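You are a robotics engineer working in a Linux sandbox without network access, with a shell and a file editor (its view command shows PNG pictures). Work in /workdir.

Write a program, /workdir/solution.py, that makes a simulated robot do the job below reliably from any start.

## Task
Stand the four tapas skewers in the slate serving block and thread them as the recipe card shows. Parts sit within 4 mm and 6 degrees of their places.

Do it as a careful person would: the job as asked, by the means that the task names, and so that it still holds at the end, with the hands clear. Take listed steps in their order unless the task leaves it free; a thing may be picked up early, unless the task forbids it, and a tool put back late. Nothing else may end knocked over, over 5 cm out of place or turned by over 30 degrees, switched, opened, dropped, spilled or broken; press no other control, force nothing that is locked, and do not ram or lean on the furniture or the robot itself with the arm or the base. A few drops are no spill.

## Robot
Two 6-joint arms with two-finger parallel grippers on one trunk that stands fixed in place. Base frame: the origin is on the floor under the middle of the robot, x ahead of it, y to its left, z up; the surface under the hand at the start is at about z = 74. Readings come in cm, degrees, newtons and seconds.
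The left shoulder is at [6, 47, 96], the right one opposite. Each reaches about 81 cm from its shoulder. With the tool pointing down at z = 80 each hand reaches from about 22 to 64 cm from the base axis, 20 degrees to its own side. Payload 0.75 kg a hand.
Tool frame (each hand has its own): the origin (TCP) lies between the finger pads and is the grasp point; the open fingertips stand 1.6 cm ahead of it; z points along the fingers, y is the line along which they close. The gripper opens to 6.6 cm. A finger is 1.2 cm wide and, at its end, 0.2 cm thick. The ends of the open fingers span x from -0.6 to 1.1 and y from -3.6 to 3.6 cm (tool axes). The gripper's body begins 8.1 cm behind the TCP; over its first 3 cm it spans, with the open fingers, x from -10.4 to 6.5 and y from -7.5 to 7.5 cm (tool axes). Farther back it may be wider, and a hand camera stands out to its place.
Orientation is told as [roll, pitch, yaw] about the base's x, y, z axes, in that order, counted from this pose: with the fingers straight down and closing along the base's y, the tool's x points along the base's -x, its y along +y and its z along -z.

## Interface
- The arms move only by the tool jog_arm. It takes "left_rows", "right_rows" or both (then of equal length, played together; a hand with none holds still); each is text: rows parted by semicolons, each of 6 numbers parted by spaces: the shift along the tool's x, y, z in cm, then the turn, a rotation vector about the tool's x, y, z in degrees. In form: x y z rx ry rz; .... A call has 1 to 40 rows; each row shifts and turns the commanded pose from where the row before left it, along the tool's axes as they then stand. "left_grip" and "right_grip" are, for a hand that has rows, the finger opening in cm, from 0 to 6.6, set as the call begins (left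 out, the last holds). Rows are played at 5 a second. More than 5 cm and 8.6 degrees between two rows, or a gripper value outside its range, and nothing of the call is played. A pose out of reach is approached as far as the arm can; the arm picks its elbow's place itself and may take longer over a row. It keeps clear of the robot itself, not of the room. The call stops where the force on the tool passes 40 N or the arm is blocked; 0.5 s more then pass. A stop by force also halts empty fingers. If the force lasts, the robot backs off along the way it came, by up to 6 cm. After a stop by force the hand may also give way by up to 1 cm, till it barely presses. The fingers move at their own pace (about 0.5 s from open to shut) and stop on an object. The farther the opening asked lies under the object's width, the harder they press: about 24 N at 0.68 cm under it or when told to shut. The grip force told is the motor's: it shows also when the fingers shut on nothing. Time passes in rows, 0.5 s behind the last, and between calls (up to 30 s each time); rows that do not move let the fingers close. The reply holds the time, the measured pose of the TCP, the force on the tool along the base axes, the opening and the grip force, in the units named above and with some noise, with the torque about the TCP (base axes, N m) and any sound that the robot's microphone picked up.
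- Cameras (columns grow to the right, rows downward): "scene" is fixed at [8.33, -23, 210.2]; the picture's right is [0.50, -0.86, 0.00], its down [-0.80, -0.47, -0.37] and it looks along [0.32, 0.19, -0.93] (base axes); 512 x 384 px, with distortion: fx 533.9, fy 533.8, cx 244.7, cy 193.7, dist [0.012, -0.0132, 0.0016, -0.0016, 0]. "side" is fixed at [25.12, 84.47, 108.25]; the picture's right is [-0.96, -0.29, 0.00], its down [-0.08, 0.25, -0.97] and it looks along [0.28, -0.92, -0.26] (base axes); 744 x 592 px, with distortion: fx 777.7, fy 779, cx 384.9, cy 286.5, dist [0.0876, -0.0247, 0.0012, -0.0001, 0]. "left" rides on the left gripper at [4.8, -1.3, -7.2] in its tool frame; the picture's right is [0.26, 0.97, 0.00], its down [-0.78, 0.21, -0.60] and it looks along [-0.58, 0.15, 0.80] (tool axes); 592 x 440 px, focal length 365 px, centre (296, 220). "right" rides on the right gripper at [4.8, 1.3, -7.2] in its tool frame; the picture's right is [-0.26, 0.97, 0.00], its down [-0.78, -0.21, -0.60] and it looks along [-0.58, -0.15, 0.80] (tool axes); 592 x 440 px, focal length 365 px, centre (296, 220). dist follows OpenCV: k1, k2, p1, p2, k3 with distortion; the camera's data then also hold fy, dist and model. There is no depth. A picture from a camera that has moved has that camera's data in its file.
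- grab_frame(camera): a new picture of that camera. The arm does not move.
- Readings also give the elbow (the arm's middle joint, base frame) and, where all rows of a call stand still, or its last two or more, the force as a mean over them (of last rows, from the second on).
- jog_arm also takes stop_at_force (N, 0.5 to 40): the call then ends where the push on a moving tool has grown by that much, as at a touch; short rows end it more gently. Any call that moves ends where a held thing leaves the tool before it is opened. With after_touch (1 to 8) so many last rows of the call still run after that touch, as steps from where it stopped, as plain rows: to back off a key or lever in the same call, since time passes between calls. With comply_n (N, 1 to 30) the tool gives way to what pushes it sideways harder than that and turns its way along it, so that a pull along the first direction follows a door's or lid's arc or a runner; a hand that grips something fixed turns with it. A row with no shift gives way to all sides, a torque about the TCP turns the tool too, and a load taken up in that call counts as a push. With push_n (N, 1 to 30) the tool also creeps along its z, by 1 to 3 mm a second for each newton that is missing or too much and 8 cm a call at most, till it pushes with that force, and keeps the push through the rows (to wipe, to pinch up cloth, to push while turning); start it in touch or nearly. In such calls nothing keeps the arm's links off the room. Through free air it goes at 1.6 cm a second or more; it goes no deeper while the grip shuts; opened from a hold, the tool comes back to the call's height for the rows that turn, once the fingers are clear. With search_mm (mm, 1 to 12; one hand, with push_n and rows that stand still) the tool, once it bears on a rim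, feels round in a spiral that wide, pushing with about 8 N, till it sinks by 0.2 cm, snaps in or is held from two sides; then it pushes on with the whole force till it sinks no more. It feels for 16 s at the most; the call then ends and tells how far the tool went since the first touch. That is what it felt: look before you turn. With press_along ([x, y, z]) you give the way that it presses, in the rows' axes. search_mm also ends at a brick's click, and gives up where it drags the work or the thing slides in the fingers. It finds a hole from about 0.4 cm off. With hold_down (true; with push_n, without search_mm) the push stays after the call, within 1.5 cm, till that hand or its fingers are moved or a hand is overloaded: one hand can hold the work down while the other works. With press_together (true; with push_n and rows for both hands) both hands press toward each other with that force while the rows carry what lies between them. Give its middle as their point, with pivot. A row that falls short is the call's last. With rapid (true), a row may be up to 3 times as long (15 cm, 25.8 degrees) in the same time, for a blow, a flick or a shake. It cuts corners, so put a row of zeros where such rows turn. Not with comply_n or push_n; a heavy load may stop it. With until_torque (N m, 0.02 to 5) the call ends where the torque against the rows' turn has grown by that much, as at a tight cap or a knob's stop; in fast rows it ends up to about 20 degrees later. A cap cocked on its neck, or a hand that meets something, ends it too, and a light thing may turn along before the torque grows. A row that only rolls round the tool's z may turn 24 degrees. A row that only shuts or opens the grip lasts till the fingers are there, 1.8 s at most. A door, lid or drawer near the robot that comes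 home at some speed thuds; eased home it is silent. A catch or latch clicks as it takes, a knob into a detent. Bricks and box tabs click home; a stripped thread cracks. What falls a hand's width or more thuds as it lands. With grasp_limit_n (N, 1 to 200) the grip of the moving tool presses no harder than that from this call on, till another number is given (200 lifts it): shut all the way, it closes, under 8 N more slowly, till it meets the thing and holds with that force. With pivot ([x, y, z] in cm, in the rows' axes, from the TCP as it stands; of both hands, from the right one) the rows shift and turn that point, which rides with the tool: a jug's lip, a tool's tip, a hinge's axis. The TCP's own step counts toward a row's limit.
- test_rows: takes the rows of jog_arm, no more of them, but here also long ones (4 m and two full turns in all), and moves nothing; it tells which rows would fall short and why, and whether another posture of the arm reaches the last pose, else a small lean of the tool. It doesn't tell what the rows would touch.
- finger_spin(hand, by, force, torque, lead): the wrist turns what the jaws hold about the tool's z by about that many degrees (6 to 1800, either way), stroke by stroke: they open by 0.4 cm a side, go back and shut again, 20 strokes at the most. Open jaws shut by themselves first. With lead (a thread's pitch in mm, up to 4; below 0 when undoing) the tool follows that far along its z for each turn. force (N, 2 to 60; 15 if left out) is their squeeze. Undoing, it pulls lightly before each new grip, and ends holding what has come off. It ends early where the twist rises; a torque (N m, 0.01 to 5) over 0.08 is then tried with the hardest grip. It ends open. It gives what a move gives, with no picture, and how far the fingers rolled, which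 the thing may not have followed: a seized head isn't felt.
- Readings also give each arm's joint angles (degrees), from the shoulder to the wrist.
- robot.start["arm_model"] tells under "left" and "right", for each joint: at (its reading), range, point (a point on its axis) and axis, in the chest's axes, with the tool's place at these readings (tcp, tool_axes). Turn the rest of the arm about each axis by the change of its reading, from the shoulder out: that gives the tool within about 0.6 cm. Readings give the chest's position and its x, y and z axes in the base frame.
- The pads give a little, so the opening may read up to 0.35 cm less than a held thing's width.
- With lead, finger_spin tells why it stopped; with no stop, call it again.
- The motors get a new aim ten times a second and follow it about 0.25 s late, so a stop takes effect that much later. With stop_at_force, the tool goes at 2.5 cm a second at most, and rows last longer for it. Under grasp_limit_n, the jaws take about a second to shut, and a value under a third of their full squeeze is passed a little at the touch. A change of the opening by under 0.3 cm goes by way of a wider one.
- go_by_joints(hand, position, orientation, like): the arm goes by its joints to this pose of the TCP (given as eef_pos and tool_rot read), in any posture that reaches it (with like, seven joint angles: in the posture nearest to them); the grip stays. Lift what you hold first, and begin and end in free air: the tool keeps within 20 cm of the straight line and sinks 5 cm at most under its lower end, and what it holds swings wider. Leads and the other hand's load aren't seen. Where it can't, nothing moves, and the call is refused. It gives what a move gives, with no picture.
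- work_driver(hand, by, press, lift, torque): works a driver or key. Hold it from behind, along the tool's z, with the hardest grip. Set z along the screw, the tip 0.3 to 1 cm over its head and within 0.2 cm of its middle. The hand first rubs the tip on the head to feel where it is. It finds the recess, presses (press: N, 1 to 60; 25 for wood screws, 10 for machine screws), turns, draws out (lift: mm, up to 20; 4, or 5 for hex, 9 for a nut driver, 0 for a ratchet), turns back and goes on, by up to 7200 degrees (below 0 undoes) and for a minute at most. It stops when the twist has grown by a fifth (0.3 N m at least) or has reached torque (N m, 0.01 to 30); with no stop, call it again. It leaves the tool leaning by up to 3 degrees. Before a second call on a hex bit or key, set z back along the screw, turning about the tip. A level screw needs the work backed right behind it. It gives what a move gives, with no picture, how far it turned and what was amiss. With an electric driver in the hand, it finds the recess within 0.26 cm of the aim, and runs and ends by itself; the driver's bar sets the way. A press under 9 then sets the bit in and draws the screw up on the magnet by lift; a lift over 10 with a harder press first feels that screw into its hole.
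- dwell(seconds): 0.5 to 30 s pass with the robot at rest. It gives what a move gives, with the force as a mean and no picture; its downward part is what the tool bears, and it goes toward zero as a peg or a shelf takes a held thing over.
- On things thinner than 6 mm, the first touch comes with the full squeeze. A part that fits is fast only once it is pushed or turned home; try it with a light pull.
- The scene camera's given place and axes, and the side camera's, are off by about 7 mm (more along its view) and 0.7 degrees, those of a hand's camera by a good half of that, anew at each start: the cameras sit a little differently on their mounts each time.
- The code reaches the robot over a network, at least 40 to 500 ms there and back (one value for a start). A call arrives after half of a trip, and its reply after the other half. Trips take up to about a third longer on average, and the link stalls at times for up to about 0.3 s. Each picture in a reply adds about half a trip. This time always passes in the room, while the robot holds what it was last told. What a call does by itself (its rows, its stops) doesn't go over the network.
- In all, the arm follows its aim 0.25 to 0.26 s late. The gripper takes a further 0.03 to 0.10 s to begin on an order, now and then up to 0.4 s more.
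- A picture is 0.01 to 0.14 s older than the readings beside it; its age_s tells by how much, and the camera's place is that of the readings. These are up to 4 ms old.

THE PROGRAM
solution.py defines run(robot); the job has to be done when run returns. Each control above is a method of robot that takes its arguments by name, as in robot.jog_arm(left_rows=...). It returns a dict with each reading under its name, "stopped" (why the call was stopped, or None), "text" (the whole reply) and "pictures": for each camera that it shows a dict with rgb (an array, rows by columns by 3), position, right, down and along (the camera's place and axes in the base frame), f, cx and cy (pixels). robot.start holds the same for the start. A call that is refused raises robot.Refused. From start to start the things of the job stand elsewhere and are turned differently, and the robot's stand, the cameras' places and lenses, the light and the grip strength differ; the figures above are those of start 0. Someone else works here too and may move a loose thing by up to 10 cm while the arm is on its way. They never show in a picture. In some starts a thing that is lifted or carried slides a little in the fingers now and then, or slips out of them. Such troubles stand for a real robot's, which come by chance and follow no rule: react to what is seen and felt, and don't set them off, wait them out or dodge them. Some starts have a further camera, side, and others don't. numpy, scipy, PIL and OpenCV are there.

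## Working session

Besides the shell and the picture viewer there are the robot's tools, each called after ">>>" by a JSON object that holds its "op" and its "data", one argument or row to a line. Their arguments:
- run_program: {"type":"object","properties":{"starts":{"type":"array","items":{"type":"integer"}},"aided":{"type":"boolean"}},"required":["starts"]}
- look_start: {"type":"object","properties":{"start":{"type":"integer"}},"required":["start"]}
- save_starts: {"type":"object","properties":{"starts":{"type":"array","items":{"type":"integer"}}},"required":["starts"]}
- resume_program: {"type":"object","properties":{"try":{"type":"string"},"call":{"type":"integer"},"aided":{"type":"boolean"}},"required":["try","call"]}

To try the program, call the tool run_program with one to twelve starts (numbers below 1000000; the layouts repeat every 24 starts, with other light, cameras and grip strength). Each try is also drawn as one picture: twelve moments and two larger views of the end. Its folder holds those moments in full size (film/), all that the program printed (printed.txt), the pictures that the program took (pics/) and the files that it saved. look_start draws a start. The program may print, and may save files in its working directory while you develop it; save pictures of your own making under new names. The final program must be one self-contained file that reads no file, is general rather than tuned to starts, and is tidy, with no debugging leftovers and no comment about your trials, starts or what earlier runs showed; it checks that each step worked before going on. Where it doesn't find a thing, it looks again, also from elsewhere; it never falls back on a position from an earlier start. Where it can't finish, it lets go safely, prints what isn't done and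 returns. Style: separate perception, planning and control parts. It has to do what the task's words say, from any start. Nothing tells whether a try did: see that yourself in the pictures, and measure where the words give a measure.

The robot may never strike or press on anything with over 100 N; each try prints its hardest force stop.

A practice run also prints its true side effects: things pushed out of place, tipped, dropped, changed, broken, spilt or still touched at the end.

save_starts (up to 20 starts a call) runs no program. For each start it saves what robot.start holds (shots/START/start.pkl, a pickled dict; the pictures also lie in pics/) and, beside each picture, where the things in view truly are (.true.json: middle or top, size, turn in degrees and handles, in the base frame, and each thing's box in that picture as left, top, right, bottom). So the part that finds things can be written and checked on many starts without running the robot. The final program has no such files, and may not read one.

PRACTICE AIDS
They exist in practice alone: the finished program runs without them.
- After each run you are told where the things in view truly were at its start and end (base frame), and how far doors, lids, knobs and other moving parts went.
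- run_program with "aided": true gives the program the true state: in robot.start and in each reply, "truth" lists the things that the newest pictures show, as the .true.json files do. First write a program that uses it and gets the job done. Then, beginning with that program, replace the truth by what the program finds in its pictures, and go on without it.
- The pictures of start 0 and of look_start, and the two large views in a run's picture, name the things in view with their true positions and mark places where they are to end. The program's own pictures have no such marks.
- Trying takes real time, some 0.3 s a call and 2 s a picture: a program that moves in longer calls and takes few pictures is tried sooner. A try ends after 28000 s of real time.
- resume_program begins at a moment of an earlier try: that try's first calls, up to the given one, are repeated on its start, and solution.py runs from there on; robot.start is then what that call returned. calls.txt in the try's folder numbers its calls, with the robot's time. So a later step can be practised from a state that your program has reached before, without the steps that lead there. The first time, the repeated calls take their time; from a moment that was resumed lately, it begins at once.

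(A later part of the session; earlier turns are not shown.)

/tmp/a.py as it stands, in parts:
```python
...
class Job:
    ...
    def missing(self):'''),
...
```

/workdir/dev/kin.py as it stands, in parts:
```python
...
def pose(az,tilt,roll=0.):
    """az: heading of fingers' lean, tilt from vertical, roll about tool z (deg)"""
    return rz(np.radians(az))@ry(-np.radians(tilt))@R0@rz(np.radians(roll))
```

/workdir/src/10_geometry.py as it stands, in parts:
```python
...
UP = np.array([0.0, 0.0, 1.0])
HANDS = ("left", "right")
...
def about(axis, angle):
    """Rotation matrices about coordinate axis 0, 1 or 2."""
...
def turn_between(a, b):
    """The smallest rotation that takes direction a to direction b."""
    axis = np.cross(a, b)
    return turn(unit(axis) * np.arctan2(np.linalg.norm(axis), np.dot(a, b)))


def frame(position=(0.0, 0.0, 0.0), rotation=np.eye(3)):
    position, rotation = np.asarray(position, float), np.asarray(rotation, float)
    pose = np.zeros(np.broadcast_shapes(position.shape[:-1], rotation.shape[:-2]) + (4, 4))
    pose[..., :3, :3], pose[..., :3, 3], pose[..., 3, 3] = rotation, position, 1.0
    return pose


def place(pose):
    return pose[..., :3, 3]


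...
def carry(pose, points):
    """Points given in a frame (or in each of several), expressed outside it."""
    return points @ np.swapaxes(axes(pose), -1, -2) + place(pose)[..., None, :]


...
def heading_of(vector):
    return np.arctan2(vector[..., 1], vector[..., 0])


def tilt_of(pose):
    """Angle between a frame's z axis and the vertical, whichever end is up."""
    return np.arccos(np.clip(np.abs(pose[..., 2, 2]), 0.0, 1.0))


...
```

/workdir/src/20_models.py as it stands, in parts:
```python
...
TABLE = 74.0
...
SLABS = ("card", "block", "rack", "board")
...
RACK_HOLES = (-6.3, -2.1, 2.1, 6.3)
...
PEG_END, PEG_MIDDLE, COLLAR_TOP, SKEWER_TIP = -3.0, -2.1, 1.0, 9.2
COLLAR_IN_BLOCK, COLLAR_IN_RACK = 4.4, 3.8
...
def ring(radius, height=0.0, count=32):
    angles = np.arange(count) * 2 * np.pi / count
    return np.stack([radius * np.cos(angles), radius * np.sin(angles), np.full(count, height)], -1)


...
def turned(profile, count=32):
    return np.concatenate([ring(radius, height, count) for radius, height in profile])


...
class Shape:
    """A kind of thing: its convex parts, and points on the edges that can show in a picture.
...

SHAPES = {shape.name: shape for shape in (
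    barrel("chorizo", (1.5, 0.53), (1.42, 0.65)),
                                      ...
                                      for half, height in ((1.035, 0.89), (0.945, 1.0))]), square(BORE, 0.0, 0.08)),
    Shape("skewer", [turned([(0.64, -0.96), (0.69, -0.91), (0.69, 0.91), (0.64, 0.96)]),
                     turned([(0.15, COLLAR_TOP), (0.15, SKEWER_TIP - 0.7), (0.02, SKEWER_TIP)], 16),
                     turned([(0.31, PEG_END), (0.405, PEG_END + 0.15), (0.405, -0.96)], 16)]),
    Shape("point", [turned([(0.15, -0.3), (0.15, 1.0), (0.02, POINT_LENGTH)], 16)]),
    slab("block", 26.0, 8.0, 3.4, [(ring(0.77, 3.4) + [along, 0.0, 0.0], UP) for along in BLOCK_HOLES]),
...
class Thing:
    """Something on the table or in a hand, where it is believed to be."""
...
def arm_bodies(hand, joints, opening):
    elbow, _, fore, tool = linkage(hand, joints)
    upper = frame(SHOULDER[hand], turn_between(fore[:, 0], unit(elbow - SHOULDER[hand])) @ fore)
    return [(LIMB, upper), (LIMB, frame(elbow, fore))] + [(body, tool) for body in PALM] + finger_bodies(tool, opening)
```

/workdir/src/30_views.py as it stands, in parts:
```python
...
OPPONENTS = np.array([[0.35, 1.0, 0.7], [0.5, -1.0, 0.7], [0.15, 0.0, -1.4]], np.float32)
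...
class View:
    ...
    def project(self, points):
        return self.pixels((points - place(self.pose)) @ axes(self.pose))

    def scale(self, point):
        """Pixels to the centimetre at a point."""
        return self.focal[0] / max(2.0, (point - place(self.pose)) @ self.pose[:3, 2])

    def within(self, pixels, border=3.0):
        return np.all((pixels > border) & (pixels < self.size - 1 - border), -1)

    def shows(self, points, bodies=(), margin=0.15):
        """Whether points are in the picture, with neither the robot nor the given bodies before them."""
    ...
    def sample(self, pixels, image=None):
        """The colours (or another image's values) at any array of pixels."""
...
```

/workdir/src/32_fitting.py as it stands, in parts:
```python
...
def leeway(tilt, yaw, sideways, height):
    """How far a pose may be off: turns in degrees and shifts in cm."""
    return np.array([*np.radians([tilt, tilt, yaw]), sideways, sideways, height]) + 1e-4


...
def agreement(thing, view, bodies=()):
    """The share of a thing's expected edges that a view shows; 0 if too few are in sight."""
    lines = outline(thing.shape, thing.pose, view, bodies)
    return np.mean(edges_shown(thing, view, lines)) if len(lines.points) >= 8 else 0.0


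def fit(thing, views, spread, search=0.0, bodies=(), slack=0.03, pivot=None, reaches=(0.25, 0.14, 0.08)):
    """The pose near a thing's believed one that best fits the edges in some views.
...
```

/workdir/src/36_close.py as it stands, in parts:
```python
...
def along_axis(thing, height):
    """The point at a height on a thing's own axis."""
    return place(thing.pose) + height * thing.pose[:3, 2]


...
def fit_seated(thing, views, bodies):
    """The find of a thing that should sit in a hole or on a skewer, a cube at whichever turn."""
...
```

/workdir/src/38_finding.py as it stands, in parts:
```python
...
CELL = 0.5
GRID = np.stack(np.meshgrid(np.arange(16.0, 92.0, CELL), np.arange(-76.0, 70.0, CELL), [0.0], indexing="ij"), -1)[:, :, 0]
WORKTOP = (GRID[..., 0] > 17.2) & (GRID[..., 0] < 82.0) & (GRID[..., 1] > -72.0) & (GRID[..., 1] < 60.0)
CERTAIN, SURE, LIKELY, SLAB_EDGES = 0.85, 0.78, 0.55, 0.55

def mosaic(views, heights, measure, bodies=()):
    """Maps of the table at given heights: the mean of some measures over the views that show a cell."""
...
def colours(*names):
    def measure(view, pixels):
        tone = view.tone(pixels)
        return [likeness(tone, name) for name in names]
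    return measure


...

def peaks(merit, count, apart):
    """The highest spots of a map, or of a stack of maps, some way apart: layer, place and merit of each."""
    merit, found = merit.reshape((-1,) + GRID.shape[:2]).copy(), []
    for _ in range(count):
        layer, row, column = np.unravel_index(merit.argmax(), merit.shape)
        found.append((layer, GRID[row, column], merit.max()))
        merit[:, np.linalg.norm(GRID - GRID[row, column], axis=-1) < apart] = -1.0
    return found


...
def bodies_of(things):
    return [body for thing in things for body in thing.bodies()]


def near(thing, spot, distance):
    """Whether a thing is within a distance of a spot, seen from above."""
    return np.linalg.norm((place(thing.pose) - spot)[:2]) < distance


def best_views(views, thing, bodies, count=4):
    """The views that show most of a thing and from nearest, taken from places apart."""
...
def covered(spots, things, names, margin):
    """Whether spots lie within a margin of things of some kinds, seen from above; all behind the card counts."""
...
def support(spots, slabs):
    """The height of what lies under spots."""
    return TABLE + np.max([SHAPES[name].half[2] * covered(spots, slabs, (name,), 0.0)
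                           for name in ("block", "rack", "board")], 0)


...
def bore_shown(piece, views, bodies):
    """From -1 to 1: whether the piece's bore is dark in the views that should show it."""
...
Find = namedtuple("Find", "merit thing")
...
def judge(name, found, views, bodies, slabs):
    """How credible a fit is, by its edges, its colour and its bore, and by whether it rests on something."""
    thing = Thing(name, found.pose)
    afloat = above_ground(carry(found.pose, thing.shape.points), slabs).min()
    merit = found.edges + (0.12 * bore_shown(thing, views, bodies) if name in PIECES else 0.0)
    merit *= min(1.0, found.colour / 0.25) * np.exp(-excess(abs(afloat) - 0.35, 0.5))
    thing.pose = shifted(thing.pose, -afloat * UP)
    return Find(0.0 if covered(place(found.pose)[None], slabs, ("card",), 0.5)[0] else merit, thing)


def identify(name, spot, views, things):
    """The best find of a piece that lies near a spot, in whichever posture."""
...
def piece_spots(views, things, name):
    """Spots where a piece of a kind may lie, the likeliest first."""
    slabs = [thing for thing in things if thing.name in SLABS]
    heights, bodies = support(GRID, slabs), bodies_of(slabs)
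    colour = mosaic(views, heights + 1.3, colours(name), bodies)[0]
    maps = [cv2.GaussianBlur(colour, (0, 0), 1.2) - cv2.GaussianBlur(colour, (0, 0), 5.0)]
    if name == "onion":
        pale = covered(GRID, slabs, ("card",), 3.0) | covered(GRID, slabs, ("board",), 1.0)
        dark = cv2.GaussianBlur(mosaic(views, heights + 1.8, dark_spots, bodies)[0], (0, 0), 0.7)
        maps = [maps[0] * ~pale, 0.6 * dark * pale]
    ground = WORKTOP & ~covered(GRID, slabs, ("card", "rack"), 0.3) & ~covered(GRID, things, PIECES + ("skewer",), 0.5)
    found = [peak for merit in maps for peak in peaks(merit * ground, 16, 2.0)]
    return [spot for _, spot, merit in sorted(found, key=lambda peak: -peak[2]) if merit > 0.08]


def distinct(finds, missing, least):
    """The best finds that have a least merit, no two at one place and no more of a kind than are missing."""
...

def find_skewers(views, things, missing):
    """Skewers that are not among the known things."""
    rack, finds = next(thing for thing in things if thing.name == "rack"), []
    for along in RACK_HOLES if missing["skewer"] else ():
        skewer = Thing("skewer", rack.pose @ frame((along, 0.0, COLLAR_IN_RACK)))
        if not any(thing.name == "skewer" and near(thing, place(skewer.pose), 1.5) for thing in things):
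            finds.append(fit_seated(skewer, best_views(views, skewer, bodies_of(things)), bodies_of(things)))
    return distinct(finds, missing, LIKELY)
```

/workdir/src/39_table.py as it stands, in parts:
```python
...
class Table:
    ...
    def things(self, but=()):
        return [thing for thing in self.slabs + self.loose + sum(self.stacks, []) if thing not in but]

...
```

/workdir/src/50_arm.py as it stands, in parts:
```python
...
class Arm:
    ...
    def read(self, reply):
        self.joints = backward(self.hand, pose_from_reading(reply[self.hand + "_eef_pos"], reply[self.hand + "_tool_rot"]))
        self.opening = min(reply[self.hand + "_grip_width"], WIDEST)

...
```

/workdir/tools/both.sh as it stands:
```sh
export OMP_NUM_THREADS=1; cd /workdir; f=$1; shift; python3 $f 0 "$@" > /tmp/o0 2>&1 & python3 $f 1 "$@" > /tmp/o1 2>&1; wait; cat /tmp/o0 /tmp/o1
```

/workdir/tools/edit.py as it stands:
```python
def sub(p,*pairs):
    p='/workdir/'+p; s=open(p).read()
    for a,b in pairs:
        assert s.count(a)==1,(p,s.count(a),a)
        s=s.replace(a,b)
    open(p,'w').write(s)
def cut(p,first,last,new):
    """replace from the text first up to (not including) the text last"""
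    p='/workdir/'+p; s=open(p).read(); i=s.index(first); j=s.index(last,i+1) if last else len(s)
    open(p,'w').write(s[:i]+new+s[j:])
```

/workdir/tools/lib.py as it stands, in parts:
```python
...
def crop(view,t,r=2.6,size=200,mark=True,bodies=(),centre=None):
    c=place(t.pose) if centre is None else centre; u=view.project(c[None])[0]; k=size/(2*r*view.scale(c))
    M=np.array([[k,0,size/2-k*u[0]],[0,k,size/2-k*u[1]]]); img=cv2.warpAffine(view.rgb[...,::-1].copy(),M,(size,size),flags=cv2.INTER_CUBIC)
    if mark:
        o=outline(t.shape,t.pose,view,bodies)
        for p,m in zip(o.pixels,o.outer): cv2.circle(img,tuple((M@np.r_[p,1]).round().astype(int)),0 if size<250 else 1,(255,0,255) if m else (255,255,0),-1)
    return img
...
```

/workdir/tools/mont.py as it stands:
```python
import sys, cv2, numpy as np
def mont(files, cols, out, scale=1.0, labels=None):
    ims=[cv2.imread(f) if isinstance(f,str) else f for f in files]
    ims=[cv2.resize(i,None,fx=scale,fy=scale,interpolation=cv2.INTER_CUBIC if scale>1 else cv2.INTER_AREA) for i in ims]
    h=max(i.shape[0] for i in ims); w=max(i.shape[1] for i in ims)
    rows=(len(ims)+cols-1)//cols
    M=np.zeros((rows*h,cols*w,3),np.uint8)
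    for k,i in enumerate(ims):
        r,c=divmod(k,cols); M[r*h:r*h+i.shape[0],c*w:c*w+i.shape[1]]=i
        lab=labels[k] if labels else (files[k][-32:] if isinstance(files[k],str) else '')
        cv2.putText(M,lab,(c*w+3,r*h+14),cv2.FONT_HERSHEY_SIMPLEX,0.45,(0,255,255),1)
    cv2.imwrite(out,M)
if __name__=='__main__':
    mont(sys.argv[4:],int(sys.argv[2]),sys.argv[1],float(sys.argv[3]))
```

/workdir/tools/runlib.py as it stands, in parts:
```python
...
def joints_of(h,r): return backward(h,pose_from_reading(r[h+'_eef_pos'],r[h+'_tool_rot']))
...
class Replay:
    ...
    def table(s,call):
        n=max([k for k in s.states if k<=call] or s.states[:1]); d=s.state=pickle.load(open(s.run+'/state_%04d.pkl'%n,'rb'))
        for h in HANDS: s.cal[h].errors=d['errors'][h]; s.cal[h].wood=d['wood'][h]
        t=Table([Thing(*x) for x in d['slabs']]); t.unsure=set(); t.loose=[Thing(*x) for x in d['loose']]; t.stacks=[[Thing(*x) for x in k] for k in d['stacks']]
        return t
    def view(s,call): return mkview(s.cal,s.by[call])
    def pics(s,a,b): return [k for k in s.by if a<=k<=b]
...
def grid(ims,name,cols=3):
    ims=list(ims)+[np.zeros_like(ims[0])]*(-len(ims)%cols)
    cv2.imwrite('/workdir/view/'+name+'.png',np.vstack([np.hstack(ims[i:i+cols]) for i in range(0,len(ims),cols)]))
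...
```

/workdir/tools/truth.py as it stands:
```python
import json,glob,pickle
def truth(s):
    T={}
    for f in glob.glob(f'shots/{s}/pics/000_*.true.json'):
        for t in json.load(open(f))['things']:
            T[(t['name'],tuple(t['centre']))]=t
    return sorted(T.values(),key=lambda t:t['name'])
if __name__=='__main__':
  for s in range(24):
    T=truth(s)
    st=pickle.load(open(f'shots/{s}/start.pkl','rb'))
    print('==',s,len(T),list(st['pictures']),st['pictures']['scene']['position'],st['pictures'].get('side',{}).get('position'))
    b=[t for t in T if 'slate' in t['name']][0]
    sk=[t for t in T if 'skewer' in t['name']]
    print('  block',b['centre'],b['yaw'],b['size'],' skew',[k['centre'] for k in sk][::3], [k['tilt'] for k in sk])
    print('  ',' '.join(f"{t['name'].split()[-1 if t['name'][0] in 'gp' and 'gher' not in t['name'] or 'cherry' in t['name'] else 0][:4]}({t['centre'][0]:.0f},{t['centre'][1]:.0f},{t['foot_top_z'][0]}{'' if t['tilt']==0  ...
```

```bash
cd /workdir; cat > /tmp/v.py <<'EOF'
from runlib import *
import lib
def views(R,a,b):
    V=[]
    for k in R.pics(a,b):
        p=R.by[k]
        if p['cam'] not in HANDS: continue
        v=R.view(k); o=[h for h in HANDS if h!=p['cam']][0]; v.screens+=arm_bodies(o,joints_of(o,p['r']),6.6); v.k=k; V.append(v)
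    return V
ims=[]
def case(run,a,b,name,pose):
    R=Replay(run); t=R.table(b); V=views(R,a,b); th=Thing(name,pose); things=[x for x in t.things() if not (x.name==name and near(x,place(pose),1.5))]
    f=identify(name,place(pose),V,things); bod=bodies_of(things); bv=best_views(V,f.thing,bod,5)
    r=fit(f.thing,bv,leeway(0,0,0.01,0.01),0,bod)
    print(run,name,'%.2f'%f.merit,place(f.thing.pose),r.edges,r.colour,[(v.k,round(v.scale(place(pose)),1)) for v in bv], 'bore',bore_shown(f.thing,bv,bod))
    for v in (bv*5)[:5]: ims.append(crop(v,f.thing,size=220,bodies=bod))
    return R,t,V
R,t,V=case('016_start3',0,77,'onion',frame((60.98,24.53,75.3)))
print([s[:2] for s in piece_spots(V,t.slabs,'onion')])
case('016_start3',0,77,'onion',frame((66.09,-27.97,74.96)))
case('016_start3',390,400,'onion',frame((21.05,-19.3,75.2)))
case('016_start12',199,247,'gherkin',frame((39.99,-37.,74.91)))
grid(ims,'a',5)
EOF
./py /tmp/v.py
```

```text
016_start3 onion 0.62 [61.02 24.6  75.28] 0.3582922433975197 0.5885058 [(13, np.float64(10.2)), (64, np.float64(11.8)), (39, np.float64(9.2)), (69, np.float64(15.2)), (7, np.float64(9.4))] bore 0.0
[array([61. , 26.5]), array([44. ,  5.5]), array([59. , 26.5]), array([ 72. , -21.5]), array([59.5, 24.5]), array([36.5, 17.5]), array([70.5, 22. ]), array([32., 18.]), array([ 43. , -37.5]), array([63.5, -5.5]), array([ 45.5, -37.5]), array([ 63., -18.]), array([68.5, 22. ]), array([63.5, -2.5]), array([65., 50.]), array([37. , 15.5]), array([63.5, -0.5]), array([19.5,  6. ]), array([19.5, -3.5]), array([ 43.5, -17.5]), array([ 62.5, -49. ]), array([32., 16.]), array([34.5, 17.5]), array([ 63., -15.]), array([62.5, 25. ]), array([ 70., -22.]), array([ 60. , -37.5]), array([61. , 38.5]), array([ 74.5, -21.5]), array([ 76.5, -22.5]), array([60.5, 22.5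]), array([60. , 28.5])]
016_start3 onion 0.93 [ 66.14 -28.08  74.96] 0.8011270530261494 0.83292204 [(57, np.float64(11.0)), (49, np.float64(10.6)), (55, np.float64(10.1)), (75, np.float64(9.1)), (53, np.float64(10.3))] bore 0.97671974
016_start3 onion 0.64 [ 20.79 -19.57  75.22] 0.0 0.0 [(395, np.float64(5.0))] bore 0.0
016_start12 gherkin 0.17 [ 40.01 -37.01  74.92] 0.6399165440778103 0.06990723 [(232, np.float64(12.0)), (228, np.float64(10.8)), (224, np.float64(10.4)), (241, np.float64(11.9))] bore 0.75
```

View /workdir/view/a.png

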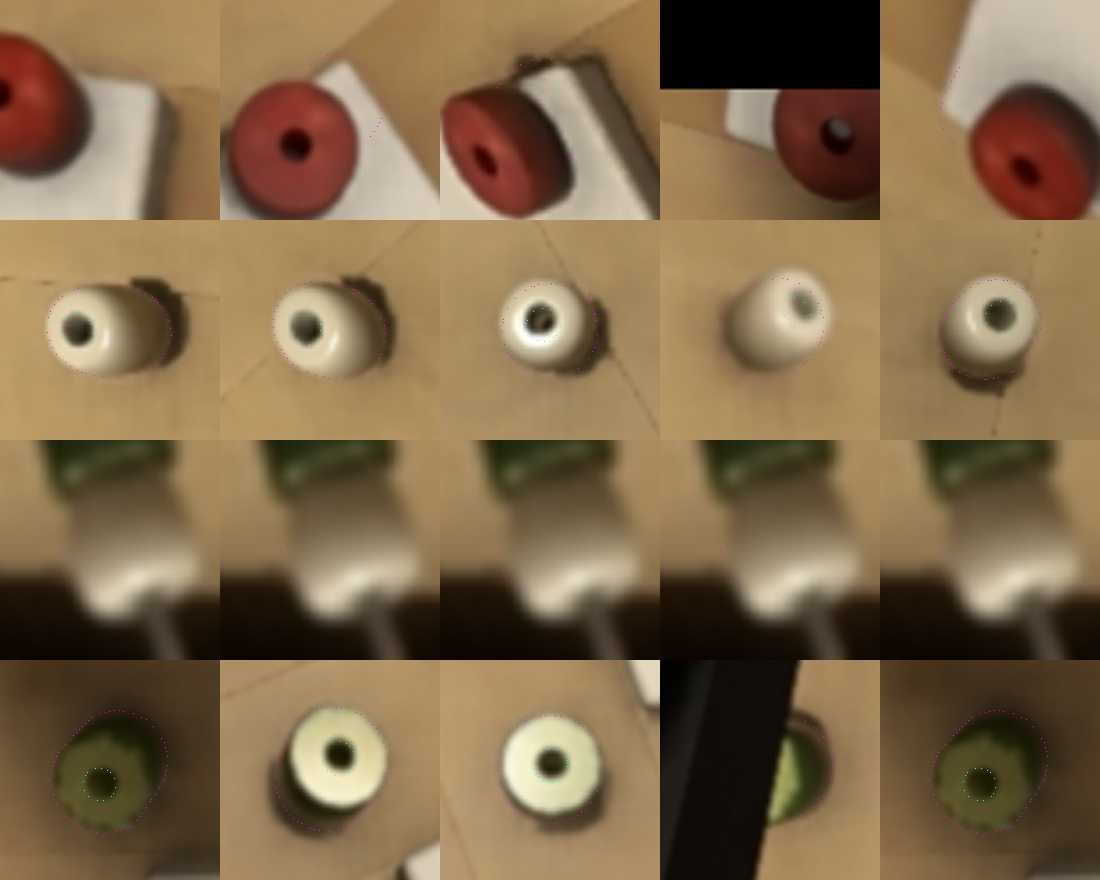

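```bash
cd /workdir; cat >> tools/runlib.py <<'EOF'
def views(R,a,b):
    V=[]
    for k in R.pics(a,b):
        p=R.by[k]
        if p['cam'] not in HANDS: continue
        v=R.view(k); o=[h for h in HANDS if h!=p['cam']][0]; v.screens+=arm_bodies(o,joints_of(o,p['r']),6.6); v.k=k; V.append(v)
    return V
EOF
cat > /tmp/v.py <<'EOF'
from runlib import *
R=Replay('016_start3'); t=R.table(77); V=views(R,0,77); slabs=t.slabs
for s in slabs: print(s.name,place(s.pose),np.degrees(heading_of(s.pose[:3,0])))
heights, bodies = support(GRID, slabs), bodies_of(slabs)
colour = mosaic(V, heights + 1.3, colours('onion'), bodies)[0]
m=cv2.GaussianBlur(colour, (0, 0), 1.2) - cv2.GaussianBlur(colour, (0, 0), 5.0)
pale = covered(GRID, slabs, ("card",), 3.0) | covered(GRID, slabs, ("board",), 1.0)
dark = cv2.GaussianBlur(mosaic(V, heights + 1.8, dark_spots, bodies)[0], (0, 0), 0.7)
rgb=mosaic(V,heights,lambda v,p:v.sample(p).T,bodies)
f=lambda a:cv2.resize(np.uint8(np.clip(a,0,255))[::-1,::-1],None,fx=2,fy=2,interpolation=cv2.INTER_NEAREST)
g=lambda a:f(np.dstack([a*255,a*255,a*255]))
grid([f(np.moveaxis(rgb,0,-1)[...,::-1]),g(colour),g(m*2+.2*pale),g(dark)],'a',2)
EOF
./py /tmp/v.py
```

```text
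block [33.78  6.34 74.  ] -92.23174288043369
card [69.21  0.26 74.  ] 2.829641142766298
rack [ 50.53 -14.62  74.  ] 176.4329001115023
board [ 51.42 -29.89  74.  ] -0.3861485699833453
board [52.76 31.07 74.  ] 175.8988212110903
```

View /workdir/view/a.png

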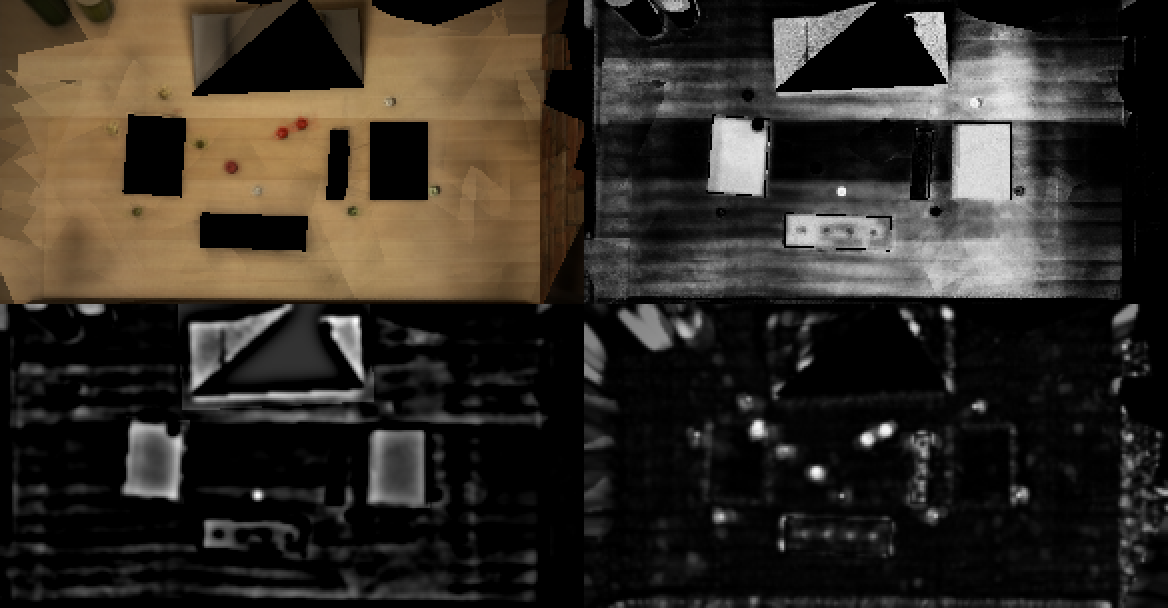

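```bash
cd /workdir; cat tools/edit.py; cat > /tmp/e.py <<'EOF'
from edit import *
p='src/38_finding.py'
sub(p,('''def peaks(merit''','''def thin_lines(view, pixels):
    """A measure that shows what is only a few pixels wide, such as a skewer's shaft."""
    ground = cv2.medianBlur(view.rgb, 11).astype(np.float32)
    strength = np.linalg.norm((view.rgb - ground) @ OPPONENTS, axis=-1) / (0.5 * ground.max(-1) + 15.0)
    strength = cv2.dilate(cv2.GaussianBlur(strength, (0, 0), 1.0), np.ones((5, 5)))
    return [np.clip(view.sample(pixels, strength) / 0.25 - 0.2, 0.0, 1.0)]


def peaks(merit'''),
('''        maps = [maps[0] * ~pale, 0.6 * dark * pale]''','''        maps = [maps[0] * ~pale, 0.6 * dark * cv2.dilate(colour, np.ones((3, 3)))]'''),
)
s=open(p).read(); s=s[:s.index('def find_skewers')]+'''def shaft_guesses(views, things, count):
    """The middles and directions of the likeliest shafts anywhere on the table, at whichever slant."""
    spacing = np.array([0.6, CELL, CELL])
    heights = TABLE + 0.7 + spacing[0] * np.arange(24)
    volume = mosaic(views, heights[:, None, None], thin_lines, bodies_of(things))
    volume *= WORKTOP & ~covered(GRID, things, ("card",), 0.0)
    cells = np.column_stack(np.unravel_index(np.argsort(-volume, axis=None)[:6000], volume.shape))
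    middles = GRID[cells[:, 1], cells[:, 2]] + np.multiply.outer(heights[cells[:, 0]], UP)
    ways = np.concatenate([ring(np.cos(rise), np.sin(rise), int(60 * np.cos(rise)) + 1)
                           for rise in np.radians(np.arange(0.0, 91.0, 6.0))])
    merits = np.zeros((len(ways), len(cells)), np.float32)
    for number, way in enumerate(ways):
        line = cells[:, None] + np.round(np.outer(np.linspace(-3.5, 3.5, 11), np.roll(way, 1) / spacing)).astype(int)
        values = volume.ravel()[np.ravel_multi_index(tuple(line.T), volume.shape, mode="clip")] * (line.T[0] >= 0)
        merits[number] = values.mean(0) - 0.5 * values.std(0)
    guesses = []
    while len(guesses) < count and merits.max() > 0.15:
        way, cell = np.unravel_index(merits.argmax(), merits.shape)
        guesses.append((middles[cell], ways[way]))
        offsets = middles - middles[cell]
        taken = (np.linalg.norm(np.cross(offsets, ways[way]), axis=1) < 1.1) & (np.abs(offsets @ ways[way]) < 4.0)
        merits[:, taken] = 0.0
    return guesses


def skewer_along(middle, way, views, things):
    """The best find of a skewer whose shaft runs through a point, in a direction or against it."""
    slabs, bodies = [thing for thing in things if thing.name in SLABS], bodies_of(things)
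    finds = []
    for sense, height in itertools.product((1.0, -1.0), np.arange(3.6, 7.0, 0.8)):
        skewer = Thing("skewer", frame(middle, turn_between(UP, sense * way)) @ frame(-height * UP))
        chosen = best_views(views, skewer, bodies)
        if len(chosen) > 1:
            found = fit(skewer, chosen, leeway(4.0, 4.0, 0.4, 0.4), 0.4, bodies, pivot=frame(middle),
                        reaches=(0.4, 0.25, 0.14, 0.08))
            finds.append(judge("skewer", found, chosen, bodies, slabs))
    return max(finds, key=merit_of, default=Find(0.0, None))


def find_skewers(views, things, missing):
    """Skewers that are not among the known things: in the rack, or else wherever they have fallen."""
    rack, finds = next(thing for thing in things if thing.name == "rack"), []
    for along in RACK_HOLES if missing["skewer"] else ():
        skewer = Thing("skewer", rack.pose @ frame((along, 0.0, COLLAR_IN_RACK)))
        if not any(thing.name == "skewer" and near(thing, place(skewer.pose), 1.5) for thing in things):
            finds.append(fit_seated(skewer, best_views(views, skewer, bodies_of(things)), bodies_of(things)))
    racked = distinct(finds, missing, LIKELY)
    if len(racked) < missing["skewer"]:
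        for middle, way in shaft_guesses(views, things + racked, 14):
            if len(distinct(finds, missing, SURE)) < missing["skewer"]:
                finds.append(skewer_along(middle, way, views, things + racked))
    return distinct(finds, missing, LIKELY)
'''
open(p,'w').write(s)
EOF
./py /tmp/e.py; cat > tools/t_skewer.py <<'EOF'
from runlib import *
import lib
CASES=[(4,154,206),(4,207,256),(9,148,197),(9,198,246),(12,150,198),(12,199,247)]
_s=skewer_along; LOG=[]
def s2(m,w,V,th):
    t0=time.time(); f=_s(m,w,V,th); LOG.append((m,w,f,time.time()-t0)); return f
lib.skewer_along=s2
for s,a,b in CASES[int(sys.argv[1])::2]:
    R=Replay('016_start%d'%s); t=R.table(b); V=views(R,a,b); LOG.clear()
    T={tuple(x['centre']):x for k in R.pics(a,b) for x in R.by[k]['truth'] or [] if x['name']=='tapas skewer'}; C=np.array(list(T))
    t0=time.time(); F=find_skewers(V,t.things(),Counter(skewer=4)); print(s,a,len(F),'%.0fs'%(time.time()-t0))
    for m,w,f,dt in LOG:
        if f.thing is None: print('   none',m); continue
        c=along_axis(f.thing,3.1); d=np.linalg.norm(C-c,axis=1)
        print('   %s %.2f'%('GOT' if f.thing in F else 'rej',f.merit),m,w,'t%.0f'%np.degrees(tilt_of(f.thing.pose)),c-C[d.argmin()] if d.min()<3 else 'far','%.1fs'%dt,flush=True)
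EOF
bash tools/both.sh tools/t_skewer.py
```

```text
def sub(p,*pairs):
    p='/workdir/'+p; s=open(p).read()
    for a,b in pairs:
        assert s.count(a)==1,(p,s.count(a),a)
        s=s.replace(a,b)
    open(p,'w').write(s)
def cut(p,first,last,new):
    """replace from the text first up to (not including) the text last"""
    p='/workdir/'+p; s=open(p).read(); i=s.index(first); j=s.index(last,i+1) if last else len(s)
    open(p,'w').write(s[:i]+new+s[j:])
4 154 4 123s
   GOT 0.77 [45.5  1.  74.7] [-0.08  1.    0.  ] t88 [ 0.3   0.19 -0.09] 1.1s
   GOT 0.76 [46.5  5.5 74.7] [0.03 1.   0.  ] t90 [ 0.24  0.24 -0.03] 1.1s
   GOT 0.56 [45.   0.5 76.5] [0.03 1.   0.  ] t89 [-0.03 -1.65  0.09] 1.1s
   GOT 0.94 [54.   6.  84.9] [0. 0. 1.] t0 [0.21 0.18 0.  ] 0.9s
   rej 0.00 [69.5 11.  86.1] [-0.36  0.56  0.74] t42 far 0.7s
   rej 0.00 [ 65.  -64.   87.9] [-0.02  0.1   0.99] t6 far 0.2s
   rej 0.18 [ 51.5 -14.5  86.7] [0.21 0.   0.98] t11 far 0.4s
   rej 0.00 [ 63.  -65.5  86.1] [0.03 0.21 0.98] t12 far 0.2s
   rej 0.00 [ 49.  -17.5  87.9] [ 0.18 -0.1   0.98] t11 far 0.4s
   rej 0.00 [ 60.5 -64.5  88.5] [0. 0. 1.] t1 far 0.4s
   rej 0.43 [ 59.5 -65.5  81.9] [0.22 0.34 0.91] t24 far 0.3s
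   rej 0.00 [ 58.5 -66.5  84.9] [0.3  0.28 0.91] t22 far 0.2s
   rej 0.47 [ 69.  -13.   80.1] [-0.28 -0.69  0.67] t48 far 0.5s
   rej 0.00 [68.5 10.  87.9] [-0.18  0.79  0.59] t51 far 0.7s
9 148 4 131s
   GOT 0.72 [ 58.  -16.   74.7] [0.75 0.66 0.  ] t90 [ 0.18  0.24 -0.  ] 1.1s
   rej 0.43 [55.   2.  83.1] [0.21 0.   0.98] t11 [-0.6   0.13 -0.06] 0.9s
   GOT 0.78 [62.5  6.  74.7] [-0.38 -0.93  0.  ] t88 [ 0.11  0.29 -0.08] 1.1s
   rej 0.52 [68.  -2.  75.9] [-0.13  0.9   0.41] t66 far 0.8s
   rej 0.42 [67.5 -2.5 77.1] [-0.28  0.69  0.67] t48 far 0.6s
   rej 0.00 [66.5 -2.  79.5] [ 0.03 -1.    0.  ] t84 far 0.8s
   rej 0.46 [67.5 -3.5 77.7] [-0.28  0.76  0.59] t56 far 0.7s
   rej 0.41 [68.  -5.5 77.7] [-0.62  0.25  0.74] t42 far 0.4s
   rej 0.52 [68.5 -6.5 74.7] [ 0.03 -1.    0.  ] t84 [-0.54 -0.94  0.05] 1.0s
   GOT 0.60 [69.5 -7.5 75.9] [-0.03 -0.98  0.21] t79 [ 0.98 -1.11  0.77] 0.9s
   GOT 0.76 [68.5 -1.5 74.7] [0.03 1.   0.  ] t88 [ 0.02  0.37 -0.09] 0.8s
   rej 0.50 [68.5  0.  75.9] [-0.03  0.98  0.21] t74 far 0.9s
   rej 0.00 [ 49.  -14.5  88.5] [-0.09  0.05  0.99] t6 far 0.3s
   rej 0.59 [ 69.  -10.   77.7] [-0.38  0.45  0.81] t38 far 0.5s
12 150 4 124s
   GOT 0.81 [56.5  2.  78.3] [-0.18  0.98  0.  ] t89 [0.16 0.22 0.04] 1.0s
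   rej 0.72 [72.5  1.5 75.3] [-0.03 -0.98  0.21] t87 far 0.9s
   GOT 0.79 [57.   9.  78.3] [-0.03 -0.98  0.21] t89 [ 0.12  0.1  -0.04] 1.1s
   rej 0.69 [72.   4.  75.9] [-0.13  0.97  0.21] t79 far 0.7s
   GOT 0.75 [60.5 -2.5 74.7] [-0.64 -0.77  0.  ] t89 [0.19 0.15 0.02] 1.0s
   rej 0.00 [68.  -4.  84.9] [-0.13  0.97  0.21] t79 far 0.8s
   rej 0.00 [67.5 -5.  86.1] [-0.13  0.97  0.21] t77 far 0.8s
   rej 0.40 [ 62.  -32.5  74.7] [ 0.03 -1.    0.  ] t89 far 0.8s
   rej 0.53 [71.   7.5 77.7] [-0.36  0.56  0.74] t43 far 0.5s
   rej 0.00 [21.  -0.5 86.1] [0.29 0.1  0.95] t18 far 0.4s
   rej 0.53 [69.5 -3.  81.9] [-0.45  0.5   0.74] t41 far 0.7s
   GOT 0.74 [63.5 -7.  74.7] [-0.47 -0.88  0.  ] t90 [ 0.19  0.18 -0.02] 1.0s
   rej 0.00 [20.5 -2.5 84.3] [ 0.03 -1.    0.  ] t86 far 0.6s
   rej 0.00 [21.  -2.5 86.1] [0.36 0.2  0.91] t23 far 0.4s
4 207 2 115s
   GOT 0.72 [46.5  5.  74.7] [0.03 1.   0.  ] t90 [ 0.03  0.2  -0.02] 1.0s
   GOT 0.61 [45.5  0.5 74.7] [0.03 1.   0.  ] t89 [0.35 0.17 0.09] 1.0s
   rej 0.41 [18.5 42.5 78.9] [0.31 0.   0.95] t17 far 0.4s
   rej 0.00 [53.5  6.5 88.5] [0.03 0.21 0.98] t8 [ 0.09  0.41 -0.02] 0.6s
   rej 0.35 [20.  42.  83.7] [ 0.36 -0.2   0.91] t24 far 0.5s
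   rej 0.00 [48.5  3.5 86.7] [0.22 0.34 0.91] t23 far 0.4s
   rej 0.00 [ 56.  -66.   85.5] [0.03 0.21 0.98] t12 far 0.2s
   rej 0.00 [55.  23.  88.5] [-0.09  0.05  0.99] t7 far 0.2s
   rej 0.41 [47.5 -6.5 84.9] [-0.31  0.4   0.87] t29 far 0.4s
   rej 0.00 [ 52.5 -68.   87.3] [0.03 0.21 0.98] t10 far 0.2s
   rej 0.00 [49.5  6.  88.5] [0.03 0.74 0.67] t45 far 0.4s
   rej 0.39 [54.   5.5 81.9] [-0.2   0.05  0.98] t11 [ 0.06 -0.03 -0.1 ] 0.8s
   rej 0.00 [ 49.5 -16.   88.5] [0.1  0.   0.99] t6 far 0.4s
   rej 0.00 [ 27.  -65.   80.7] [0.17 0.26 0.95] t17 far 0.2s
9 198 4 121s
   GOT 0.68 [ 58.  -16.   74.7] [0.75 0.66 0.  ] t89 [ 0.13  0.29 -0.06] 1.0s
   rej 0.36 [55.5  2.  81.9] [-0.2   0.05  0.98] t11 [ 0.16  0.63 -0.1 ] 0.7s
   GOT 0.73 [68.5 -2.5 74.7] [0.03 1.   0.  ] t88 [0.07 0.26 0.11] 0.9s
   rej 0.55 [68.5 -2.  75.9] [-0.03 -0.91  0.41] t63 [-0.26  0.3   2.09] 0.9s
   GOT 0.76 [62.5  5.5 74.7] [0.33 0.94 0.  ] t89 [0.07 0.26 0.02] 1.0s
   rej 0.00 [58.5 12.  88.5] [0. 0. 1.] t2 far 0.6s
   rej 0.00 [57.  12.  88.5] [0. 0. 1.] t1 far 0.7s
   rej 0.00 [41.  33.5 86.7] [0.03 0.21 0.98] t13 far 0.3s
   GOT 0.95 [55.   2.  86.1] [0. 0. 1.] t0 [0.05 0.17 0.  ] 0.8s
   rej 0.00 [19.  -1.5 82.5] [-0.03 -0.98  0.21] t78 far 0.7s
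   rej 0.00 [19.5 -1.5 84.9] [-0.   -0.99  0.1 ] t81 far 0.7s
   rej 0.00 [ 43.  -11.5  87.9] [0.03 0.21 0.98] t11 far 0.5s
   rej 0.00 [ 41.5 -16.   87.9] [0.18 0.1  0.98] t13 far 0.4s
   rej 0.00 [20.  -1.  87.3] [0.03 1.   0.  ] t88 far 0.7s
12 199 3 106s
   GOT 0.79 [56.5  2.5 78.3] [-0.18  0.98  0.  ] t89 [ 0.15  0.17 -0.05] 1.1s
   rej 0.43 [ 47.  -37.   74.7] [1. 0. 0.] t88 far 0.8s
   GOT 0.75 [57.   9.  78.3] [-0.03 -0.98  0.21] t89 [ 0.13  0.   -0.05] 1.0s
   rej 0.21 [59.5 11.  87.3] [0. 0. 1.] t2 far 0.6s
   rej 0.00 [57.5 11.  87.9] [0. 0. 1.] t1 far 0.7s
   GOT 0.76 [63.  -7.5 74.7] [-0.47 -0.88  0.  ] t90 [0.17 0.13 0.  ] 1.0s
   rej 0.00 [ 20.  -10.   87.3] [0.03 1.   0.  ] t86 far 0.3s
   none [ 28.  -64.   81.3]
   rej 0.00 [18.5 51.5 78.9] [0.24 0.19 0.95] t19 far 0.1s
   none [18.5 53.5 78.9]
   none [20.  53.5 83.7]
   rej 0.00 [ 64.  -30.5  86.1] [-0.03 -0.91  0.41] t66 far 0.8s
   none [ 30.  -66.5  80.1]
   rej 0.21 [20.  49.  83.7] [0.24 0.19 0.95] t19 far 0.2s
```

```bash
cd /workdir; cat > /tmp/e.py <<'EOF'
from edit import *
p='src/38_finding.py'
cut(p,'def thin_lines','def peaks(merit','')
cut(p,'def shaft_guesses','    cells = np.column','''def thin_lines(view, bodies):
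    """Two maps of a picture: where no known body is in sight, and where something a few pixels wide is."""
    pixels = np.moveaxis(np.mgrid[:view.size[1]:4, :view.size[0]:4][::-1], 0, -1) + 1.5
    rays = np.concatenate([(pixels - view.centre) / view.focal, np.ones(pixels.shape[:2] + (1,))], -1)
    clear = view.shows(carry(view.pose, 90.0 * rays.reshape(-1, 3)), bodies, 0.3).reshape(rays.shape[:2])
    clear = cv2.resize(np.float32(clear), tuple(view.size))
    ground = cv2.medianBlur(view.rgb, 11).astype(np.float32)
    strength = np.linalg.norm((view.rgb - ground) @ OPPONENTS, axis=-1) / (0.5 * ground.max(-1) + 15.0)
    strength = cv2.dilate(cv2.GaussianBlur(strength, (0, 0), 1.0), np.ones((5, 5)))
    return np.dstack([clear, clear * np.clip(strength / 0.25 - 0.2, 0.0, 1.0)])


def shaft_guesses(views, things, count):
    """The middles and directions of the likeliest shafts anywhere on the table, at whichever slant."""
    spacing = np.array([0.6, CELL, CELL])
    heights = TABLE + 0.7 + spacing[0] * np.arange(22)
    ground = WORKTOP & ~covered(GRID, things, ("card",), 0.0)
    points, votes = GRID[ground] + np.multiply.outer(heights, UP)[:, None], 0.0
    bodies = bodies_of([thing for thing in things if thing.name == "card" or thing.name not in SLABS])
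    for view in views:
        pixels = view.project(points)
        weights = view.within(pixels) * np.minimum(1.0, (30.0 / np.linalg.norm(points - place(view.pose), axis=-1)) ** 3)
        votes = votes + view.sample(pixels, thin_lines(view, bodies)) * weights[..., None]
    volume = np.zeros((len(heights),) + ground.shape)
    volume[:, ground] = votes[..., 1] / (votes[..., 0] + 1.2)
''')
sub(p,('''    finds = []
    for sense, height in itertools.product((1.0, -1.0), np.arange(3.6, 7.0, 0.8)):
        skewer = Thing("skewer", frame(middle, turn_between(UP, sense * way)) @ frame(-height * UP))
''','''    finds = []
    for pointing, height in itertools.product((way, UP if way[2] > 0.9 else -way), np.arange(2.8, 7.0, 0.8)):
        skewer = Thing("skewer", frame(middle, turn_between(UP, pointing)) @ frame(-height * UP))
'''),
('''    merit *= min(1.0, found.colour / 0.25) * np''','''    if name == "skewer":
        merit = min(merit, HANDLE_EDGES * np.mean([agreement(Thing("handle", thing.pose), view, bodies) for view in views]))
    merit *= min(1.0, found.colour / 0.25) * np'''),
('CERTAIN, SURE','HANDLE_EDGES = 1.0\nCERTAIN, SURE'))
sub('src/20_models.py',('''    Shape("skewer", [turned([(0.64, -0.96), (0.69, -0.91), (0.69, 0.91), (0.64, 0.96)]),
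                     turned([(0.15, COLLAR_TOP), (0.15, SKEWER_TIP - 0.7), (0.02, SKEWER_TIP)], 16),
                     turned([(0.31, PEG_END), (0.405, PEG_END + 0.15), (0.405, -0.96)], 16)]),
''','''    Shape("skewer", [COLLAR, PEG, turned([(0.15, COLLAR_TOP), (0.15, SKEWER_TIP - 0.7), (0.02, SKEWER_TIP)], 16)]),
    Shape("handle", [COLLAR, PEG]),
'''),('''SHAPES = {''','''COLLAR = turned([(0.64, -0.96), (0.69, -0.91), (0.69, 0.91), (0.64, 0.96)])
PEG = turned([(0.31, PEG_END), (0.405, PEG_END + 0.15), (0.405, -0.96)], 16)
SHAPES = {'''))
EOF
./py /tmp/e.py; grep -n 'parts\[' src/*.py | grep -v 'parts\[0\]'; sed -i "s/        print('   %s %.2f'%/        if f.merit>.3 or d.min()<1: print('   %s %.2f'%/" tools/t_skewer.py; bash tools/both.sh tools/t_skewer.py | grep -v none
```

```text
4 154 3 33s
   GOT 0.61 [46.5  5.5 74.7] [0.03 1.   0.  ] t90 [ 0.24  0.25 -0.01] 1.8s
   rej 0.49 [45.   0.5 76.5] [0.03 1.   0.  ] t89 [-0.03 -1.65  0.09] 1.6s
   rej 0.54 [45.5  1.  75.3] [-0.03 -0.98  0.21] t88 [ 0.16  0.41 -0.1 ] 1.4s
   GOT 0.88 [53.5  5.5 85.5] [0. 0. 1.] t0 [0.19 0.17 0.  ] 1.2s
   rej 0.35 [46.   3.5 75.9] [-0.13 -0.9   0.41] t72 [-0.17 -1.03  1.25] 1.5s
   rej 0.45 [54.5  6.  86.7] [0. 0. 1.] t1 [0.53 0.35 0.01] 1.3s
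   rej 0.46 [45.   0.  77.7] [-0.13  0.9   0.41] t70 [-0.15  0.41  1.75] 1.8s
   GOT 0.60 [45.5 -1.5 74.7] [0.13 0.99 0.  ] t90 [0.32 0.7  0.01] 1.5s
   rej 0.44 [47.5 -7.5 84.3] [-0.33  0.24  0.91] t25 far 1.1s
   rej 0.34 [52.   5.  83.7] [-0.62 -0.25  0.74] t42 [-0.67  0.   -1.34] 1.2s
9 148 3 30s
   GOT 0.93 [55.   2.  84.9] [0.1  0.   0.99] t0 [0.08 0.19 0.  ] 1.1s
   GOT 0.58 [ 58.5 -16.   74.7] [0.75 0.66 0.  ] t90 [0.27 0.17 0.01] 1.6s
   GOT 0.69 [62.   5.  75.3] [0.31 0.95 0.1 ] t89 [0.09 0.26 0.07] 1.6s
   rej 0.00 [55.5  2.  80.7] [-0.2   0.05  0.98] t0 [ 0.1   0.19 -0.31] 0.8s
   rej 0.37 [56.  26.5 74.7] [1. 0. 0.] t88 far 1.4s
   rej 0.38 [ 58.5 -15.5  75.9] [0.69 0.65 0.31] t76 [-0.17 -0.11  0.82] 1.7s
   rej 0.49 [52.  26.5 74.7] [1. 0. 0.] t89 far 1.0s
   rej 0.36 [58.5 -0.5 77.7] [-0.38  0.33  0.87] t32 far 1.0s
   rej 0.35 [54.5  3.  84.9] [-0.38  0.15  0.91] t24 [ 0.06  0.82 -0.39] 0.9s
12 150 2 29s
   GOT 0.77 [57.   9.5 78.3] [0.03 1.   0.  ] t90 [ 0.2   0.13 -0.01] 1.5s
   GOT 0.59 [63.5 -7.  74.7] [-0.47 -0.88  0.  ] t90 [ 0.19  0.18 -0.02] 1.4s
   rej 0.46 [54.5 -3.5 81.3] [-0.38  0.33  0.87] t31 far 0.9s
   rej 0.36 [56.5  5.  78.3] [-0.23 -0.88  0.41] t71 [-0.15 -2.08  0.4 ] 1.2s
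   rej 0.19 [56.5  7.5 79.5] [0.21 0.97 0.1 ] t83 [-0.2  -0.08  0.06] 1.4s
   rej 0.44 [57.  -1.5 77.7] [-0.03  0.98  0.21] t78 [ 0.45 -1.01 -0.06] 1.2s
4 207 2 28s
   rej 0.00 [54.   5.5 81.3] [-0.2   0.05  0.98] t0 [0.19 0.06 0.  ] 0.9s
   rej 0.53 [46.5  6.  74.7] [0.03 1.   0.  ] t90 [ 0.03  0.22 -0.01] 1.4s
   GOT 0.90 [53.5  6.  86.1] [0.03 0.21 0.98] t0 [0.18 0.17 0.  ] 1.2s
   GOT 0.57 [45.5  0.5 75.3] [0.03 1.   0.  ] t87 [0.43 0.24 0.21] 1.3s
   rej 0.49 [ 48.  -41.   75.3] [-0.99 -0.1   0.1 ] t85 far 1.1s
   rej 0.89 [53.5  5.  86.7] [ 0.03 -0.41  0.91] t0 [0.18 0.16 0.  ] 1.3s
   rej 0.00 [53.   5.5 80.7] [0. 0. 1.] t0 [-0.11 -0.04 -0.93] 0.9s
   rej 0.32 [52.5 18.  80.1] [0.29 0.1  0.95] t1 far 1.0s
9 198 2 31s
   rej 0.83 [55.   2.  83.1] [0.21 0.   0.98] t0 [0.06 0.17 0.  ] 1.0s
   GOT 0.88 [55.   2.  87.3] [0. 0. 1.] t0 [0.04 0.18 0.  ] 1.0s
   rej 0.19 [55.   3.  80.1] [-0.03 -0.5   0.87] t30 [-0.09 -0.32 -0.79] 0.9s
   rej 0.47 [ 59.5 -15.   74.7] [-0.78 -0.62  0.  ] t90 [0.14 0.18 0.01] 1.4s
   GOT 0.67 [62.5  5.5 74.7] [0.33 0.94 0.  ] t89 [0.07 0.26 0.02] 1.3s
   rej 0.41 [55.  26.5 75.9] [1. 0. 0.] t86 far 1.2s
   rej 0.50 [56.   3.  83.7] [0.17 0.26 0.95] t16 [ 0.79  1.   -0.16] 1.0s
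   rej 0.31 [57.5 26.5 74.7] [1. 0. 0.] t88 far 1.1s
   rej 0.44 [68.5 -2.5 75.9] [-0.03 -0.91  0.41] t65 [-0.17  0.03  1.88] 1.4s
   rej 0.40 [ 62.  -42.5  75.3] [0.03 1.   0.  ] t86 far 1.3s
   rej 0.43 [53.  26.5 74.7] [1. 0. 0.] t88 far 1.2s
12 199 3 30s
   GOT 0.72 [56.5  2.5 78.3] [-0.18  0.98  0.  ] t90 [ 0.21  0.2  -0.02] 1.4s
   rej 0.75 [57.   8.5 77.7] [0.   0.99 0.1 ] t89 [0.17 0.14 0.07] 1.2s
   rej 0.61 [56.5  2.5 77.1] [-0.18  0.98  0.  ] t88 [ 0.26  0.2  -0.08] 0.9s
   rej 0.31 [56.5  2.5 79.5] [-0.1   0.86  0.5 ] t60 far 1.2s
   GOT 0.79 [57.   8.5 78.9] [0.   0.99 0.1 ] t89 [0.15 0.09 0.08] 1.3s
   GOT 0.62 [63.5 -6.5 74.7] [-0.47 -0.88  0.  ] t90 [ 0.14  0.15 -0.  ] 1.3s
   rej 0.45 [56.5 -0.5 79.5] [-0.03  0.98  0.21] t82 [ 0.15 -1.2  -0.05] 1.4s
   rej 0.00 [57.   8.  76.5] [-0.03  0.91  0.41] t72 [ 0.2   0.4  -0.69] 0.8s
```

```bash
cd /workdir; cat > /tmp/v.py <<'EOF'
from runlib import *
ims=[]
for s,a,b,c,h,tilt in ((9,148,197,(59.8,-14.5,74.7),None,90),(9,148,197,(68.8,-4.2,74.7),None,90),(12,150,198,(59.9,-2.85,74.7),None,90),(4,154,206,(51.6,-8.9,77.3),None,60)):
    R=Replay('016_start%d'%s); t=R.table(b); V=views(R,a,b)
    T={tuple(x['centre']):x for k in R.pics(a,b) for x in R.by[k]['truth'] or [] if x['name']=='tapas skewer'}; x=min(T.values(),key=lambda x:np.linalg.norm(np.subtract(x['centre'],c)))
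    best=None; bod=bodies_of(t.things())
    for q in range(4):
        way=about(2,np.radians(x['yaw']+90*q))@about(1,np.radians(tilt))@UP
        f=skewer_along(np.array(c)+2*way,way,V,t.things()); 
        if best is None or f.merit>best.merit: best=f
    th=best.thing; bv=best_views(V,th,bod)
    print(s,best.merit,along_axis(th,3.1),th.pose[:3,2],[round(agreement(Thing('handle',th.pose),v,bod),2) for v in bv],[round(agreement(th,v,bod),2) for v in bv],[round(v.scale(place(th.pose))) for v in bv])
    for v in (bv*4)[:4]: ims.append(crop(v,th,r=7,size=300,bodies=bod,centre=along_axis(th,3.1)))
grid(ims,'a',4)
EOF
./py /tmp/v.py
```

```text
9 0.6720788932089734 [ 59.73 -14.57  74.69] [-0.72 -0.7   0.  ] [np.float64(0.74), np.float64(0.67), np.float64(0.71), np.float64(0.73)] [np.float64(0.62), np.float64(0.75), np.float64(0.76), np.float64(0.73)] [13, 10, 10, 12]
9 0.7662210342074601 [68.79 -4.08 74.55] [-0.01  1.   -0.06] [np.float64(0.87), np.float64(0.89), np.float64(0.68), np.float64(0.63)] [np.float64(0.67), np.float64(0.89), np.float64(0.43), np.float64(0.63)] [11, 13, 10, 9]
12 0.6345144621219863 [59.88 -2.88 74.73] [0.67 0.74 0.01] [np.float64(0.6), np.float64(0.61), np.float64(0.74), np.float64(0.5)] [np.float64(0.74), np.float64(0.75), np.float64(0.6), np.float64(0.5)] [10, 12, 8, 10]
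4 0.2612278772652711 [52.97 -8.61 78.06] [0.81 0.24 0.54] [np.float64(0.23), np.float64(0.36), np.float64(0.29), np.float64(0.2)] [np.float64(0.23), np.float64(0.3), np.float64(0.35), np.float64(0.28)] [12, 10, 9, 11]
```

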